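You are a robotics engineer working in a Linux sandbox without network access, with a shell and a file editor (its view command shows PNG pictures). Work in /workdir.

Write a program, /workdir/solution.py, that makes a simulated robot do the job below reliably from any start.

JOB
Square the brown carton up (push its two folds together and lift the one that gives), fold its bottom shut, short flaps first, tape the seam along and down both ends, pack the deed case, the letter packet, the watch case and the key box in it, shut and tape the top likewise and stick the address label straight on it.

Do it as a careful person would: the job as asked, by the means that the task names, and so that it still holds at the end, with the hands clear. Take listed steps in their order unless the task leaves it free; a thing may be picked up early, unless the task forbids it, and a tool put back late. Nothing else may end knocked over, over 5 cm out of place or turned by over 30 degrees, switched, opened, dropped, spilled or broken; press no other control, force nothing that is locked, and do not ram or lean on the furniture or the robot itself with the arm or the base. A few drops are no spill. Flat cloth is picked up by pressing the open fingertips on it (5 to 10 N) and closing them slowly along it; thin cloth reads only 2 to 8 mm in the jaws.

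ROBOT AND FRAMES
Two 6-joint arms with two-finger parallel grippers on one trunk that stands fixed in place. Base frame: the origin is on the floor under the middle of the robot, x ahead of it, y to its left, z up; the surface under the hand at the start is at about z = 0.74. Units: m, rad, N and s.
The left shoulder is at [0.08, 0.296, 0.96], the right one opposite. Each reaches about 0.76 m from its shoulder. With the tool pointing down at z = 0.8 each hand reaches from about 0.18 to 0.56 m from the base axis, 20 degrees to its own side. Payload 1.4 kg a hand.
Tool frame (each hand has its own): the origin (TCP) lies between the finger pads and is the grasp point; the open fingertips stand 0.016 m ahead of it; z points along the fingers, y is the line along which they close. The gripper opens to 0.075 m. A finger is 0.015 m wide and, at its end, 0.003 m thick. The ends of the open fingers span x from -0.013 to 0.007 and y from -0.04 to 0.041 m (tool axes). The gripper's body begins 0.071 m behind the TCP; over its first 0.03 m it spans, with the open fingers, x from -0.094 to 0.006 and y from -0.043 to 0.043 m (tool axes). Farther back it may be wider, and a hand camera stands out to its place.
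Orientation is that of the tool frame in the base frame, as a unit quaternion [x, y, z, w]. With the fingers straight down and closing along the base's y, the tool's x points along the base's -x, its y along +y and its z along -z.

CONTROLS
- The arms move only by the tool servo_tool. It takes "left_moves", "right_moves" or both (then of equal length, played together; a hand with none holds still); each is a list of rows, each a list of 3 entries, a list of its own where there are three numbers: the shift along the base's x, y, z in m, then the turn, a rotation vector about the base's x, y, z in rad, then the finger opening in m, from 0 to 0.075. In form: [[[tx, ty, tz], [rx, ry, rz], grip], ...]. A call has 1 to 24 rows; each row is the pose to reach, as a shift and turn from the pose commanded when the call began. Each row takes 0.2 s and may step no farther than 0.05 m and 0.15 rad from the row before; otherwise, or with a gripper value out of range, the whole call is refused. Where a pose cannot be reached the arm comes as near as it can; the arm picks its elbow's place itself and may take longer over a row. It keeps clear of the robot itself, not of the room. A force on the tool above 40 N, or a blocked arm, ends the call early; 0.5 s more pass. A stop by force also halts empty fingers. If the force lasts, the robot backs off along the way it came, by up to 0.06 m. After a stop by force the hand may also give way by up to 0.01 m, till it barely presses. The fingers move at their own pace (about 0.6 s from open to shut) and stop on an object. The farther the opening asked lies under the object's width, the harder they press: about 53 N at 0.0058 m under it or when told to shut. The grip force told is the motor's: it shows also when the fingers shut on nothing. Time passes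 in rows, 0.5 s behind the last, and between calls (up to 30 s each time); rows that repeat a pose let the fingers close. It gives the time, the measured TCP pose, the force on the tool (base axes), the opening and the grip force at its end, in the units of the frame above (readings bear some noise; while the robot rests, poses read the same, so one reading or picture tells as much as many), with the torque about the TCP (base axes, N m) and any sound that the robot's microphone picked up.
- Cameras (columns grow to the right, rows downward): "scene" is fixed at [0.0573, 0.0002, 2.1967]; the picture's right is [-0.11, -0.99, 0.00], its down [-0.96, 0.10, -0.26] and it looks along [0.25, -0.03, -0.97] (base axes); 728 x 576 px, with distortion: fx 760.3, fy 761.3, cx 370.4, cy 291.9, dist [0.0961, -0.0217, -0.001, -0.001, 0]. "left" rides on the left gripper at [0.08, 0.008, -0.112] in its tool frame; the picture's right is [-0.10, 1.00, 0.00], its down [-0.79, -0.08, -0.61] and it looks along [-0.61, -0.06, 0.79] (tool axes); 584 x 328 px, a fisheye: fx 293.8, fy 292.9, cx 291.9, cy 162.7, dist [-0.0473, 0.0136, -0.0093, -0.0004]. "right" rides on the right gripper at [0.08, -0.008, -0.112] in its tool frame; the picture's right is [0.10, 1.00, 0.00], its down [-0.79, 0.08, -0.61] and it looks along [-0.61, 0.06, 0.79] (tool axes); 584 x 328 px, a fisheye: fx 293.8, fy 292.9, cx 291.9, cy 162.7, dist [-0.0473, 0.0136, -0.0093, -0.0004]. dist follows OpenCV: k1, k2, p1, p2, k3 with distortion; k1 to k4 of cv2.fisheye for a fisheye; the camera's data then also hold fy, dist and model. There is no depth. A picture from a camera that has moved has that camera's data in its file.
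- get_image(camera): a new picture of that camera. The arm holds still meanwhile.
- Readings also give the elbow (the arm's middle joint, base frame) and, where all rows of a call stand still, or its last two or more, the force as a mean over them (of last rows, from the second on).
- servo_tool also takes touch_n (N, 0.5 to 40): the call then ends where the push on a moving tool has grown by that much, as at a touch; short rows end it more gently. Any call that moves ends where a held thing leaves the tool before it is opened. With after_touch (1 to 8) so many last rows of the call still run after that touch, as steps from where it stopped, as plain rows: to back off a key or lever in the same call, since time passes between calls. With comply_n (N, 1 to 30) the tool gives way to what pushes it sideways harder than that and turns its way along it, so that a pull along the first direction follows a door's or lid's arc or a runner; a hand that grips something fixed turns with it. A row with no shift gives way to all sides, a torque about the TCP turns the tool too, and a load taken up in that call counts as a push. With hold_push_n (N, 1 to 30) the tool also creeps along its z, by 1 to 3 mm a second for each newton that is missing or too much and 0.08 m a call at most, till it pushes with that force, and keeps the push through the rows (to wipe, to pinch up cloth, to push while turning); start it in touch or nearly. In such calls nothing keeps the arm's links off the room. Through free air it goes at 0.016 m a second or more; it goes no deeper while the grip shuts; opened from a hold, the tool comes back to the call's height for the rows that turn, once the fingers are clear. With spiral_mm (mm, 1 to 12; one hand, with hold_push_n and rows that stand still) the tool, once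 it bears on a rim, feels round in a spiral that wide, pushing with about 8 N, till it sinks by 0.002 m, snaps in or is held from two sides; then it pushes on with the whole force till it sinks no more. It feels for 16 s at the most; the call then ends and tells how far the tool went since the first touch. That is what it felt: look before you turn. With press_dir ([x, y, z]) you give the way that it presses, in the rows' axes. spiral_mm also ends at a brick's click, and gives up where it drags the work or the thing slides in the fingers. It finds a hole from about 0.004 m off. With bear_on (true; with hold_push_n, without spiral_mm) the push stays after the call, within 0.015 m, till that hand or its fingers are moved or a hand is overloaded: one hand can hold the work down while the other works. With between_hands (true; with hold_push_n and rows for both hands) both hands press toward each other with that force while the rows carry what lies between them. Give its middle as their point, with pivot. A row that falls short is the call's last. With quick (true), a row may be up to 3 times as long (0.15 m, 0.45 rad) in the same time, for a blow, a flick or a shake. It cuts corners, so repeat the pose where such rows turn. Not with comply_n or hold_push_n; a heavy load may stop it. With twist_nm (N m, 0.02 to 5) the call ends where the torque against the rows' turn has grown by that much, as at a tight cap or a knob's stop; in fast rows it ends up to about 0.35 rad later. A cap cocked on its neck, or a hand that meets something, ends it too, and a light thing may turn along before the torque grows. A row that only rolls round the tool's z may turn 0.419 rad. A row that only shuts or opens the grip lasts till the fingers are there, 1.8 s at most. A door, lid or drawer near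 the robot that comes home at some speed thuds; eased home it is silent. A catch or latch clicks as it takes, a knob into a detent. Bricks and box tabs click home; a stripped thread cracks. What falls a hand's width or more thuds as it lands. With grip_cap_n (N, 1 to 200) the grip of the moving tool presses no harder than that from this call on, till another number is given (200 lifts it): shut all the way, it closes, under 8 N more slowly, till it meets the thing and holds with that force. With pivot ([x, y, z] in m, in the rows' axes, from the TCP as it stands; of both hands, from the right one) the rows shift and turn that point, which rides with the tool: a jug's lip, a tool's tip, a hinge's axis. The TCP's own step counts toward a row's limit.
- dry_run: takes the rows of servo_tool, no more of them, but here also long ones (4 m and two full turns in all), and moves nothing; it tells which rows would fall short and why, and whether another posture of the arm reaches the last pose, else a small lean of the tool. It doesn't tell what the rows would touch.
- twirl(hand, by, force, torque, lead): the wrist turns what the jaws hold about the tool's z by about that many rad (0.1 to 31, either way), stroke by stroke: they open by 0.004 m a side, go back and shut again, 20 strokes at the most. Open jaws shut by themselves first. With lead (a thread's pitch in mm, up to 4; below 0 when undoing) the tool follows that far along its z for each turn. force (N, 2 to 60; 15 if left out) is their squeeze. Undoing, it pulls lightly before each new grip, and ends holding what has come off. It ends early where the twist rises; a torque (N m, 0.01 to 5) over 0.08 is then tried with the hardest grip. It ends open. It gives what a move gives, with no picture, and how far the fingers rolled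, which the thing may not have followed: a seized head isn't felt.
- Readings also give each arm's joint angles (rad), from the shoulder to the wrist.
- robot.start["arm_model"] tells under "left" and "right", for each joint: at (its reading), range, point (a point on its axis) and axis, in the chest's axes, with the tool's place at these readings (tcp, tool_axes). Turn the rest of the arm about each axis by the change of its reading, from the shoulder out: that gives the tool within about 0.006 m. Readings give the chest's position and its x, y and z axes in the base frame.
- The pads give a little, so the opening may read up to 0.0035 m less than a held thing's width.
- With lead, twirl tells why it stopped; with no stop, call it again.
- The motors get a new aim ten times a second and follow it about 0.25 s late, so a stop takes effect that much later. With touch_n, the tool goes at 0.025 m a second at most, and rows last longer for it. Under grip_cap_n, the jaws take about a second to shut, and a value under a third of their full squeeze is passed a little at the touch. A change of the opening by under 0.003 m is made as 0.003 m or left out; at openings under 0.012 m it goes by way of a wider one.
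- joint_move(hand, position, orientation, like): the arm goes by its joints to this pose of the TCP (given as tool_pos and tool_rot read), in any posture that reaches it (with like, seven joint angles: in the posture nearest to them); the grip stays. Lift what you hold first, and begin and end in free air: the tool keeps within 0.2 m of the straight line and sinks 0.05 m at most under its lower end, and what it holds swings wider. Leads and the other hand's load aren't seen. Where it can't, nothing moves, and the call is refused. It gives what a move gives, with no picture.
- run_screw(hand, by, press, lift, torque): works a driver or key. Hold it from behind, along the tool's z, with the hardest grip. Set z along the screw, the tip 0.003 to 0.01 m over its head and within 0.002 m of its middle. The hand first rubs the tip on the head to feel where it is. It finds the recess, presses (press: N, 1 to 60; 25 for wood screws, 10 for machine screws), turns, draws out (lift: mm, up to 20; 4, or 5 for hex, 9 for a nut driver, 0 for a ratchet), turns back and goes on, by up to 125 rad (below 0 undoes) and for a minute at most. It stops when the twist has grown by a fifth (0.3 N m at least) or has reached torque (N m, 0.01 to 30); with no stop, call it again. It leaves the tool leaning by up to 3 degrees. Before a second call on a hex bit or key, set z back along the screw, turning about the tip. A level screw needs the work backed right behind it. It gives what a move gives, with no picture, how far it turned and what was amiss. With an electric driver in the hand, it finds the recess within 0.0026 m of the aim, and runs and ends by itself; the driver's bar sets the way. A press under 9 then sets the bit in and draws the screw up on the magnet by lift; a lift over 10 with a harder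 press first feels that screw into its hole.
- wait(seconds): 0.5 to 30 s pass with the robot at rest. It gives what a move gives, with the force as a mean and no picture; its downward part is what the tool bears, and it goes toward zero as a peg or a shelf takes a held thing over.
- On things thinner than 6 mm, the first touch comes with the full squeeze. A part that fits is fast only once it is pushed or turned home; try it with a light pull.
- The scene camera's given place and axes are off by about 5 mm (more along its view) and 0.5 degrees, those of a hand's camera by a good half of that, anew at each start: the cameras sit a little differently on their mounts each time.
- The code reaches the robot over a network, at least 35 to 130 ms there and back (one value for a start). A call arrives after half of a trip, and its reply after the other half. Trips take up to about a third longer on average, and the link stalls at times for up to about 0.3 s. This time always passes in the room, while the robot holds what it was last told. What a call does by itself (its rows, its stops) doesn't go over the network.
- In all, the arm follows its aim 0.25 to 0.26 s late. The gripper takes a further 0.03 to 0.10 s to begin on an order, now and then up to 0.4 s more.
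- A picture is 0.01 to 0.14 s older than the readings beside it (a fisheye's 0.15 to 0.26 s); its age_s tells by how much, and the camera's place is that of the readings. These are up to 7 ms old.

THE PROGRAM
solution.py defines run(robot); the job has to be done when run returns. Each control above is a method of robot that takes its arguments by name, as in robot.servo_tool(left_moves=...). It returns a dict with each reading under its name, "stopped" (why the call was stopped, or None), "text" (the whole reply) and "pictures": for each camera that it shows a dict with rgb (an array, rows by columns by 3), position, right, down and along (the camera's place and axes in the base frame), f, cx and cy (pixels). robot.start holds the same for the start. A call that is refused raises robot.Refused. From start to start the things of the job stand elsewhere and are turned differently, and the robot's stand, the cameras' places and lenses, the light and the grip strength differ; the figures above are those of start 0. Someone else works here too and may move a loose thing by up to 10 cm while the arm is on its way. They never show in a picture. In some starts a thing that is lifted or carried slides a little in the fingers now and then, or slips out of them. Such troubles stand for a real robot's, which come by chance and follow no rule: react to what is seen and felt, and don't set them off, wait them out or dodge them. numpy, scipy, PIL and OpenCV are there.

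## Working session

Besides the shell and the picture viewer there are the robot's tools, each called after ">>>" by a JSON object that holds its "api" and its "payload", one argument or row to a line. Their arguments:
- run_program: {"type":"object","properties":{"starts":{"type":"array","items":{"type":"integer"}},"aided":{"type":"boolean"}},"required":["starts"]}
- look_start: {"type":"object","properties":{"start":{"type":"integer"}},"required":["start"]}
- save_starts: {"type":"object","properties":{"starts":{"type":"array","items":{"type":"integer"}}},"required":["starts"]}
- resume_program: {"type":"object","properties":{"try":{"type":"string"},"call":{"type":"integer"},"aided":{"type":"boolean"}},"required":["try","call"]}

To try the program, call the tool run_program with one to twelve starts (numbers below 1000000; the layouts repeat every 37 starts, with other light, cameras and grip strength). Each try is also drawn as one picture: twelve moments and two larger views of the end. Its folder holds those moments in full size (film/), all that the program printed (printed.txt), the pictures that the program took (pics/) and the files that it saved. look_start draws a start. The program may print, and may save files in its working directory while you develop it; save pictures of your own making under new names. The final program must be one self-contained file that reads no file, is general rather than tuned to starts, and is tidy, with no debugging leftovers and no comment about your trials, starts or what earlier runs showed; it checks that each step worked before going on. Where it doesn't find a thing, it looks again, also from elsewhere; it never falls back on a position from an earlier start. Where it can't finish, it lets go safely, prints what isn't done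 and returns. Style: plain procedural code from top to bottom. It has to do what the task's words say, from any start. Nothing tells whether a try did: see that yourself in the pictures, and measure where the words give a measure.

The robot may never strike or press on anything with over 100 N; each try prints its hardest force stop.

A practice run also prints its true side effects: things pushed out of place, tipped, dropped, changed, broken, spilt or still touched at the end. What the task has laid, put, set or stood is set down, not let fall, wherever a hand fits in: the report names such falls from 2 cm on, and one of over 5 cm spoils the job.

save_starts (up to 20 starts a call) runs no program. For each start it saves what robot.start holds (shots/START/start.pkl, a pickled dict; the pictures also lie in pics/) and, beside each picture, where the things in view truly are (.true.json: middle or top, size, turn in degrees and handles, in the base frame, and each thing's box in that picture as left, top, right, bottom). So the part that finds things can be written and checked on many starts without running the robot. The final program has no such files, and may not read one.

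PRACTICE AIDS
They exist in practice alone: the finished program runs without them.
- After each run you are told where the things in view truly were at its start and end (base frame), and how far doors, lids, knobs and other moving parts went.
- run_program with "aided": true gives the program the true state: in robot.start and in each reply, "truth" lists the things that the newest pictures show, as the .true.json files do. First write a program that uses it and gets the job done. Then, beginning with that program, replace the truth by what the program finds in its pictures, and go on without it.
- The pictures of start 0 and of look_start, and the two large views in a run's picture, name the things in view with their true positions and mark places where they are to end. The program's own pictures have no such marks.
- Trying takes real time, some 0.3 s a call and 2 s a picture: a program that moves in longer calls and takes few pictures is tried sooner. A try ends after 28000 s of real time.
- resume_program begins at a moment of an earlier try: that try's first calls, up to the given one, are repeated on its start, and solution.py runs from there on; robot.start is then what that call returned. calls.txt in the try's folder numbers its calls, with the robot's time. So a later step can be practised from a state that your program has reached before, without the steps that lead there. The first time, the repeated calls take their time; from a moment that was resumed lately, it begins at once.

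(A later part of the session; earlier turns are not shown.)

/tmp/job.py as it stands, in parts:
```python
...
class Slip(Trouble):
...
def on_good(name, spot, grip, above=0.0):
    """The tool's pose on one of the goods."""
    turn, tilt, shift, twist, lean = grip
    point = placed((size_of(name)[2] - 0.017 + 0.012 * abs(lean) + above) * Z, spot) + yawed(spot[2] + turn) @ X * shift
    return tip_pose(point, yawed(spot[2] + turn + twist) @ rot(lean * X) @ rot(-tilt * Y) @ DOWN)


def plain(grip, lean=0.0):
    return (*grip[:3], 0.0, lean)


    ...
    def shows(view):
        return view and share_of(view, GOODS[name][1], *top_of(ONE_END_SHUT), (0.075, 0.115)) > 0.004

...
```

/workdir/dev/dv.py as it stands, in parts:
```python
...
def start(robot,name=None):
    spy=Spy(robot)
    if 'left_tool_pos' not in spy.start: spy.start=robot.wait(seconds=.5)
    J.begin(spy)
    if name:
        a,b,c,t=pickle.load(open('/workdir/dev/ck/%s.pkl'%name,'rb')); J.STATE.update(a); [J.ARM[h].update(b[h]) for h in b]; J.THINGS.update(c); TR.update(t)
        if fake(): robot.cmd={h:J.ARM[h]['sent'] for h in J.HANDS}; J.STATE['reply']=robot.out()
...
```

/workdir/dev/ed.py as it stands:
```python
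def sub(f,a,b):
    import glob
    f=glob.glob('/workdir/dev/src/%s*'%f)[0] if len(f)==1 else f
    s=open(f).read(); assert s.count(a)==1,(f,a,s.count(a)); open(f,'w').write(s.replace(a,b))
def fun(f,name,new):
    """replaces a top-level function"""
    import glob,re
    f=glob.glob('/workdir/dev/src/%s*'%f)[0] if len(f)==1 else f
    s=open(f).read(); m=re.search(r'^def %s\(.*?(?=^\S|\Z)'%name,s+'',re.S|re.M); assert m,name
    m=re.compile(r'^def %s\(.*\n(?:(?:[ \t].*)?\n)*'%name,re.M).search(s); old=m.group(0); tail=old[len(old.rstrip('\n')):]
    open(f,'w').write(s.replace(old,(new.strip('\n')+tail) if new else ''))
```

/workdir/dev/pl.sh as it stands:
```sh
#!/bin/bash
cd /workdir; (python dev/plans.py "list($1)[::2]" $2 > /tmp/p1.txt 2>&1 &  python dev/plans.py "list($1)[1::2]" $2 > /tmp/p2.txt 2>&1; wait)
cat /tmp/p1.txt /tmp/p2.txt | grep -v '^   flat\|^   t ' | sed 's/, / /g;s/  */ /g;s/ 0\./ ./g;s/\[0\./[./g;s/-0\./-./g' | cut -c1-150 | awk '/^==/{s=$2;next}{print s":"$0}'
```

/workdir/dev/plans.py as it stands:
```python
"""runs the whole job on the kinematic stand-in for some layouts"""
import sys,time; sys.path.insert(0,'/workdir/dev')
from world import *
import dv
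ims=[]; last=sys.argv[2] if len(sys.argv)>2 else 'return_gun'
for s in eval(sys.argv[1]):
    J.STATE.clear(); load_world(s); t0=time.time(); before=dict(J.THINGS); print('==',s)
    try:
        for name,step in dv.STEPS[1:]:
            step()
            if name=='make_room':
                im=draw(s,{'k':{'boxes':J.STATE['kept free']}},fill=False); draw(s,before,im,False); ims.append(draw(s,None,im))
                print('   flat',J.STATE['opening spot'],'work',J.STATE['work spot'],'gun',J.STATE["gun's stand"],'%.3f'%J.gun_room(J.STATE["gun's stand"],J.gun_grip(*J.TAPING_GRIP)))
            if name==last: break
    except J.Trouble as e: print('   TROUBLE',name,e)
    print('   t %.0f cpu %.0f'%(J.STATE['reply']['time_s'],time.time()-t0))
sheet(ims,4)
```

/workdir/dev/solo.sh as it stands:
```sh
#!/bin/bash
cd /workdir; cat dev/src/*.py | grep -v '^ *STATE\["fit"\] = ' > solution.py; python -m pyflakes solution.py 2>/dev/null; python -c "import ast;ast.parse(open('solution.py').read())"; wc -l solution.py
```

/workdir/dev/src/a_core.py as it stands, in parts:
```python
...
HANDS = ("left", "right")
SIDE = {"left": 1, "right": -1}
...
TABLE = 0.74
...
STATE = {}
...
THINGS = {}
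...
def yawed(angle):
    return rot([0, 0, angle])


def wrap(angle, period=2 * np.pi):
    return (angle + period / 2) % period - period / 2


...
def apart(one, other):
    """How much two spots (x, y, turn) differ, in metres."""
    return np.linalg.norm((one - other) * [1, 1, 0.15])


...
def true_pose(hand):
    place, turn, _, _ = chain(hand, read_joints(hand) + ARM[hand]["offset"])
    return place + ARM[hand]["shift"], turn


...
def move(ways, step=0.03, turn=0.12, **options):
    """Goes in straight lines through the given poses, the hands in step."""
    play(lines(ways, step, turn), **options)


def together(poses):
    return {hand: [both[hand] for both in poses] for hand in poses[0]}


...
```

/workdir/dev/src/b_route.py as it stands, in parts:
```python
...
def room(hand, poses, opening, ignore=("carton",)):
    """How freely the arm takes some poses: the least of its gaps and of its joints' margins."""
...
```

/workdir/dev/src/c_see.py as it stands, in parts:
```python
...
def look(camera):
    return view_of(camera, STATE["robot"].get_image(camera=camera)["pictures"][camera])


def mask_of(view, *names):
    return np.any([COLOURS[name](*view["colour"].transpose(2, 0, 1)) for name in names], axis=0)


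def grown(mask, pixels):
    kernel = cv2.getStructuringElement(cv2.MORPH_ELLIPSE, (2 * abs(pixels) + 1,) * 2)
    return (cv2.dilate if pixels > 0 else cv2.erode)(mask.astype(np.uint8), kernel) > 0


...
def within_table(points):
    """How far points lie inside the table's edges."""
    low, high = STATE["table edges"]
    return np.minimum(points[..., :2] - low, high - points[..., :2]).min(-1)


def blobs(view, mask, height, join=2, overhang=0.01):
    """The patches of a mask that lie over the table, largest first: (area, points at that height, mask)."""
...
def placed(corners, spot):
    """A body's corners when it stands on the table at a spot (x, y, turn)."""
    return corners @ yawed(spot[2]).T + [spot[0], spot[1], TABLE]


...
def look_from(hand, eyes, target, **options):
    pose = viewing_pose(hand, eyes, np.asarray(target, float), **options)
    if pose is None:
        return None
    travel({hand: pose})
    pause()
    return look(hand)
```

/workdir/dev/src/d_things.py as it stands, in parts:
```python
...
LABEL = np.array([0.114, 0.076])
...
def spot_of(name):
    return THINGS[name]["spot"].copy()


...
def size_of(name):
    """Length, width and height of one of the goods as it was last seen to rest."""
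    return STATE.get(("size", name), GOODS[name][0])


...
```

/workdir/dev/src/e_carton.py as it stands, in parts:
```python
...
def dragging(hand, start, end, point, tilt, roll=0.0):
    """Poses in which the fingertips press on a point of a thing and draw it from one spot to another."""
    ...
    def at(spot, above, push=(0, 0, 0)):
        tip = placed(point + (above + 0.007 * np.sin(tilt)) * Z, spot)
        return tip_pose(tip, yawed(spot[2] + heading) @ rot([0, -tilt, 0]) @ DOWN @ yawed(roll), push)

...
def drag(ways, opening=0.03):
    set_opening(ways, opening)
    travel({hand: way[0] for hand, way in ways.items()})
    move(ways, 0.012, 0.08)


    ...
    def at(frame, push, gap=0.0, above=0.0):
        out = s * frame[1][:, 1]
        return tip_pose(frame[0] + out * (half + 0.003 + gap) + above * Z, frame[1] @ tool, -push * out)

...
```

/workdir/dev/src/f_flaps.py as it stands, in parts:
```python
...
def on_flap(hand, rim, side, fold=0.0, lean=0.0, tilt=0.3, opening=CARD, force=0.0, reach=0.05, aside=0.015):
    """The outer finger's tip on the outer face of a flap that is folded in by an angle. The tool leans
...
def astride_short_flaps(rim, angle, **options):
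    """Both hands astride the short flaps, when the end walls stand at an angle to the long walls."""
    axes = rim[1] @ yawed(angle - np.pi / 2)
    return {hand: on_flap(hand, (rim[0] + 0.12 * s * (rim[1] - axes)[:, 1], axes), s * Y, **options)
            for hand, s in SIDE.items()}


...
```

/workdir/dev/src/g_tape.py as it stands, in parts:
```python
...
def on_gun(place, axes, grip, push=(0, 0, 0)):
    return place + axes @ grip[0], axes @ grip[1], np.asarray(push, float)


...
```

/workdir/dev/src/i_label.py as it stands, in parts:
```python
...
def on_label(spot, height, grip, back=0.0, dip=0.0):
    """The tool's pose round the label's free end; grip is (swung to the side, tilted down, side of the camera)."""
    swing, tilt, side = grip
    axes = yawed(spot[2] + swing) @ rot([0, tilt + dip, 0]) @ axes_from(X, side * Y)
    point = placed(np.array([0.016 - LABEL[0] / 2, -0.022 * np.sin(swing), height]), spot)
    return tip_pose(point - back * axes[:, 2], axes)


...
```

```bash
cd /workdir; cat > /tmp/e.py <<'E'
import sys,re,glob; sys.path.insert(0,'/workdir/dev')
def rs(f,a,b):
    """replace, ignoring how white space is laid out in a"""
    f=glob.glob('/workdir/dev/src/%s*'%f)[0]; s=open(f).read()
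    p=r'\s+'.join(map(re.escape,a.split())); m=list(re.finditer(p,s)); assert len(m)==1,(a,len(m))
    open(f,'w').write(s[:m[0].start()]+b+s[m[0].end():])
rs('b','''halts = [first + (last - first) * t + random.normal(0, spread, 6) * [0.6, 0.6, 0.6, 1, 1, 1] - [0, 0.2, 0.1, 0, 0, 0] for t in shares]''',
'''halts = [first + (last - first) * t + random.normal(0, spread, 6) * [0.6, 0.6, 0.6, 1, 1, 1]
                 - [0, 0.2, 0.1, 0, 0, 0] for t in shares]''')
rs('d','''(0.13, 0.12 + card - over, 0.0071 + up), (0.13, -0.117 - card - over, 0.0071 + up), (0.13, -0.117 - card - over, 0.0005 + up), (0.13, -0.12 - card, 0.0003)])''',
'''(0.13, 0.12 + card - over, 0.0071 + up), (0.13, -0.117 - card - over, 0.0071 + up),
                      (0.13, -0.117 - card - over, 0.0005 + up), (0.13, -0.12 - card, 0.0003)])''')
rs('d','''0.055 * np.sin(a), z) for a in np.arange(20) * np.pi / 10 for z in (0.008, 0.057)])''','''0.055 * np.sin(a), z)
                 for a in np.arange(20) * np.pi / 10 for z in (0.008, 0.057)])''')
rs('d','''return np.array([x / 1000, y / 1000, wrap(np.radians(degrees + (a < b) * 90), np.pi)]), max(a, b) / 1000, min(a, b) / 1000''',
'''turn = wrap(np.radians(degrees + (a < b) * 90), np.pi)
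    return np.array([x / 1000, y / 1000, turn]), max(a, b) / 1000, min(a, b) / 1000''')
rs('d','''own = mask_of(view, colour) for _, points, patch in blobs(view, own & grown(grown(own, -1), 3), TABLE + size[2], join=3 if view["camera"] == "scene" else 6):''',
'''own, join = mask_of(view, colour), 6 if view["camera"] in HANDS else 3
    for _, points, patch in blobs(view, own & grown(grown(own, -1), 3), TABLE + size[2], join):''')
rs('d','''whole = cv2.fillConvexPoly(np.zeros(patch.shape, np.uint8), cv2.convexHull(cv2.findNonZero(patch.astype(np.uint8))), 1) > 0
 if abs(length - 0.114) < 0.02 and abs(width - 0.076) < 0.015 and dark[grown(whole, 5) & ~grown(whole, 2)].mean() > 0.25:''',
'''hull = cv2.convexHull(cv2.findNonZero(patch.astype(np.uint8)))
        whole = cv2.fillConvexPoly(np.zeros(patch.shape, np.uint8), hull, 1) > 0
        around = grown(whole, 5) & ~grown(whole, 2)
        if abs(length - LABEL[0]) < 0.02 and abs(width - LABEL[1]) < 0.015 and dark[around].mean() > 0.25:''')
rs('d','''places = [placed(-0.05 * X * (name == "gun"), spot_of(name))[:2]] + sorted(places, key=lambda place: -place[1] * spot_of(name)[1])''',
'''places.sort(key=lambda place: -place[1] * spot_of(name)[1])
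        places.insert(0, placed(-0.05 * X * (name == "gun"), spot_of(name))[:2])''')
rs('d','''STATE["table edges"] = np.percentile(ground[within_table(ground) > 0, :2], [0.2, 99.8], axis=0) + [[-0.008], [0.008]]''',
'''ground = ground[within_table(ground) > 0, :2]
    STATE["table edges"] = np.percentile(ground, [0.2, 99.8], axis=0) + [[-0.008], [0.008]]''')
rs('d','''((0.36, 0.02, 1.0), 0), ((0.24, 0.05, 0.98), -1.3), ((0.3, 0.2, 1.12), -1.3), ((0.22, 0.25, 0.98), 0)):''',
'''((0.36, 0.02, 1.0), 0), ((0.24, 0.05, 0.98), -1.3), ((0.3, 0.2, 1.12), -1.3),
                           ((0.22, 0.25, 0.98), 0)):''')
rs('e','''foot = (1 - share) * placed(0.131 * X, start) + share * placed(-0.083 * wall, end) + 0.02 * np.sin(np.pi * share ** 2) * Z''',
'''foot = ((1 - share) * placed(0.131 * X, start) + share * placed(-0.083 * wall, end)
            + 0.02 * np.sin(np.pi * share ** 2) * Z)''')
rs('e','''"""The left jaws on the back wall's bottom flap, while the carton sags and rears up on its far end from spot to spot."""''',
'''"""The left jaws on the back wall's bottom flap, while the carton sags and rears up on its far end."""''')
rs('e','''drag({hand: max((dragging(hand, start, goal, points[hand] + x * X, tilt) for tilt in (0, 0.3, 0.55) for x in (-0.04, 0.04)),''',
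'''drag({hand: max((dragging(hand, start, goal, points[hand] + x * X, tilt)
                         for tilt in (0, 0.3, 0.55) for x in (-0.04, 0.04)),''')
rs('e','''frames = [at(start, 0)] + [at(start, share, 0.025) for share in np.linspace(0, 1, 7)] + [at(end, 1, 0.015), at(end, 1)]''',
'''lifted = [at(start, share, 0.025) for share in np.linspace(0, 1, 7)]
    frames = [at(start, 0), *lifted, at(end, 1, 0.015), at(end, 1)]''')
rs('e','''view = look_from("right", [target + [back, -0.16, up] for up in (0.13, 0.18, 0.23) for back in (0, -0.05, -0.1)], target)''',
'''eyes = [target + [back, -0.16, up] for up in (0.13, 0.18, 0.23) for back in (0, -0.05, -0.1)]
    view = look_from("right", eyes, target)''')
rs('f','''move({hand: [on_flap(hand, rim, SIDE[hand] * Y, fold, -fold, aside=aside) for fold in np.linspace(0, 0.3, 4)]}, 0.015)''',
'''bending = [on_flap(hand, rim, SIDE[hand] * Y, fold, -fold, aside=aside) for fold in np.linspace(0, 0.3, 4)]
    move({hand: bending}, 0.015)''')
rs('f','''move(together([astride_short_flaps((placed(height * Z, stage), yawed(stage[2])), stage[3]) for stage in stages]), 0.01, 0.06)''',
'''poses = [astride_short_flaps((placed(height * Z, stage), yawed(stage[2])), stage[3]) for stage in stages]
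    move(together(poses), 0.01, 0.06)''')
rs('g','''way = [at(0, 0.05, 0.08), at(0, 0.05, 0.022)] + [at(turn, 0.02, 0.022) for turn in np.linspace(0, by, 5)] + [at(by, 0.035, 0.08)]''',
'''pushing = [at(turn, 0.02, 0.022) for turn in np.linspace(0, by, 5)]
        way = [at(0, 0.05, 0.08), at(0, 0.05, 0.022), *pushing, at(by, 0.035, 0.08)]''')
rs('g','''choices = [(grip, on_gun(placed(edge - lean @ edge + [0, -0.075 * side, 0.004], end), yawed(end[2]) @ lean, grip), end)''',
'''origin = edge - lean @ edge + [0, -0.075 * side, 0.004]
    choices = [(grip, on_gun(placed(origin, end), yawed(end[2]) @ lean, grip), end)''')
rs('g','''"""Lays a strip up the right end wall and along the seam, the left hand holding the flaps down till the tape does."""''',
'''"""Lays a strip up the right end wall and along the seam. The left hand holds the flaps till the tape does."""''')
rs('g','''"""Takes the gun that stands on its edge and leans it over till it sinks onto its plate, or else gives it more room."""''',
'''"""Leans the gun that stands on its edge over till it sinks onto its plate, or else gives it more room."""''')
rs('h','''thin / 2) for x in np.linspace(-0.5, 0.5, 4) for y in (-0.5, 0.5)]''','''thin / 2)
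              for x in np.linspace(-0.5, 0.5, 4) for y in (-0.5, 0.5)]''')
rs('h','''at(across / 3, -0.006, 0.13, 0.1), at(across, -0.003, floor + 0.04, lean), at(across, 0, floor + 0.003, lean)]''',
'''at(across / 3, -0.006, 0.13, 0.1), at(across, -0.003, floor + 0.04, lean),
            at(across, 0, floor + 0.003, lean)]''')
rs('h','''(length, _, height), meant, tool, view = size_of(name), on_good(name, np.zeros(3), plain(grip)), true_pose(hand), look(hand)''',
'''length, _, height = size_of(name)
    meant, tool, view = on_good(name, np.zeros(3), plain(grip)), true_pose(hand), look(hand)''')
rs('h','''hand, grip) for grip in grips for hand in HANDS)[::-1]''','''hand, grip)
                     for grip in grips for hand in HANDS)[::-1]''')
rs('h','''return shows(look("scene")) or shows(look_from("right", [floor + [x, -0.1, 0.37] for x in (-0.02, -0.05, -0.08)], floor))''',
'''eyes = [floor + [x, -0.1, 0.37] for x in (-0.02, -0.05, -0.08)]
    return shows(look("scene")) or shows(look_from("right", eyes, floor))''')
rs('i','''taking = [on_label(feeder, height + up, grip, back, dip) for up, back, dip in ((0, 0.05, 0), (0, 0, 0), (0.008, 0, 0), (0.03, 0, -0.1), (0.06, 0, -0.2), (0.12, 0, -0.25))]''',
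'''stages = (0, 0.05, 0), (0, 0, 0), (0.008, 0, 0), (0.03, 0, -0.1), (0.06, 0, -0.2), (0.12, 0, -0.25)
    taking = [on_label(feeder, height + up, grip, back, dip) for up, back, dip in stages]''')
rs('i','''return min(0.02, free, room("left", taking + laying, 0.03, ["feeder", "carton"])) - 0.03 * apart(choice[1], work)''',
'''free = min(0.02, free, room("left", taking + laying, 0.03, ["feeder", "carton"]))
        return free - 0.03 * apart(choice[1], work)''')
rs('i','''return max(itertools.product(grips, [work + [0, y, turn] for y in (0, -0.05, -0.1) for turn in (0, 0.7)]), key=score)''',
'''spots = [work + [0, y, turn] for y in (0, -0.05, -0.1) for turn in (0, 0.7)]
    return max(itertools.product(grips, spots), key=score)''')
rs('j','''0, box) for t in (0.5, 1) for box in THINGS["feeder"]["boxes"])''','''0, box)
                     for t in (0.5, 1) for box in THINGS["feeder"]["boxes"])''')
E
python3 /tmp/e.py; sed -n 1,7p /tmp/e.py | tail -6 >> dev/ed.py; sed -i '$ d' dev/ed.py; sed -i '1i import re,glob' dev/ed.py; tail -6 dev/ed.py; awk 'length>120 {print FILENAME":"FNR}' dev/src/*.py; dev/solo.sh; time (dev/pl.sh 'range(0,37,4)' | grep 'TROUB\|!!\|WARN\|Error' | head)
```

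```text
    open(f,'w').write(s.replace(old,(new.strip('\n')+tail) if new else ''))
def rs(f,a,b):
    """replace, ignoring how white space is laid out in a"""
    f=glob.glob('/workdir/dev/src/%s*'%f)[0]; s=open(f).read()
    p=r'\s+'.join(map(re.escape,a.split())); m=list(re.finditer(p,s)); assert len(m)==1,(a,len(m))
    open(f,'w').write(s[:m[0].start()]+b+s[m[0].end():])
2347 solution.py
real	0m57.940s
user	1m46.406s
sys	0m0.135s
```

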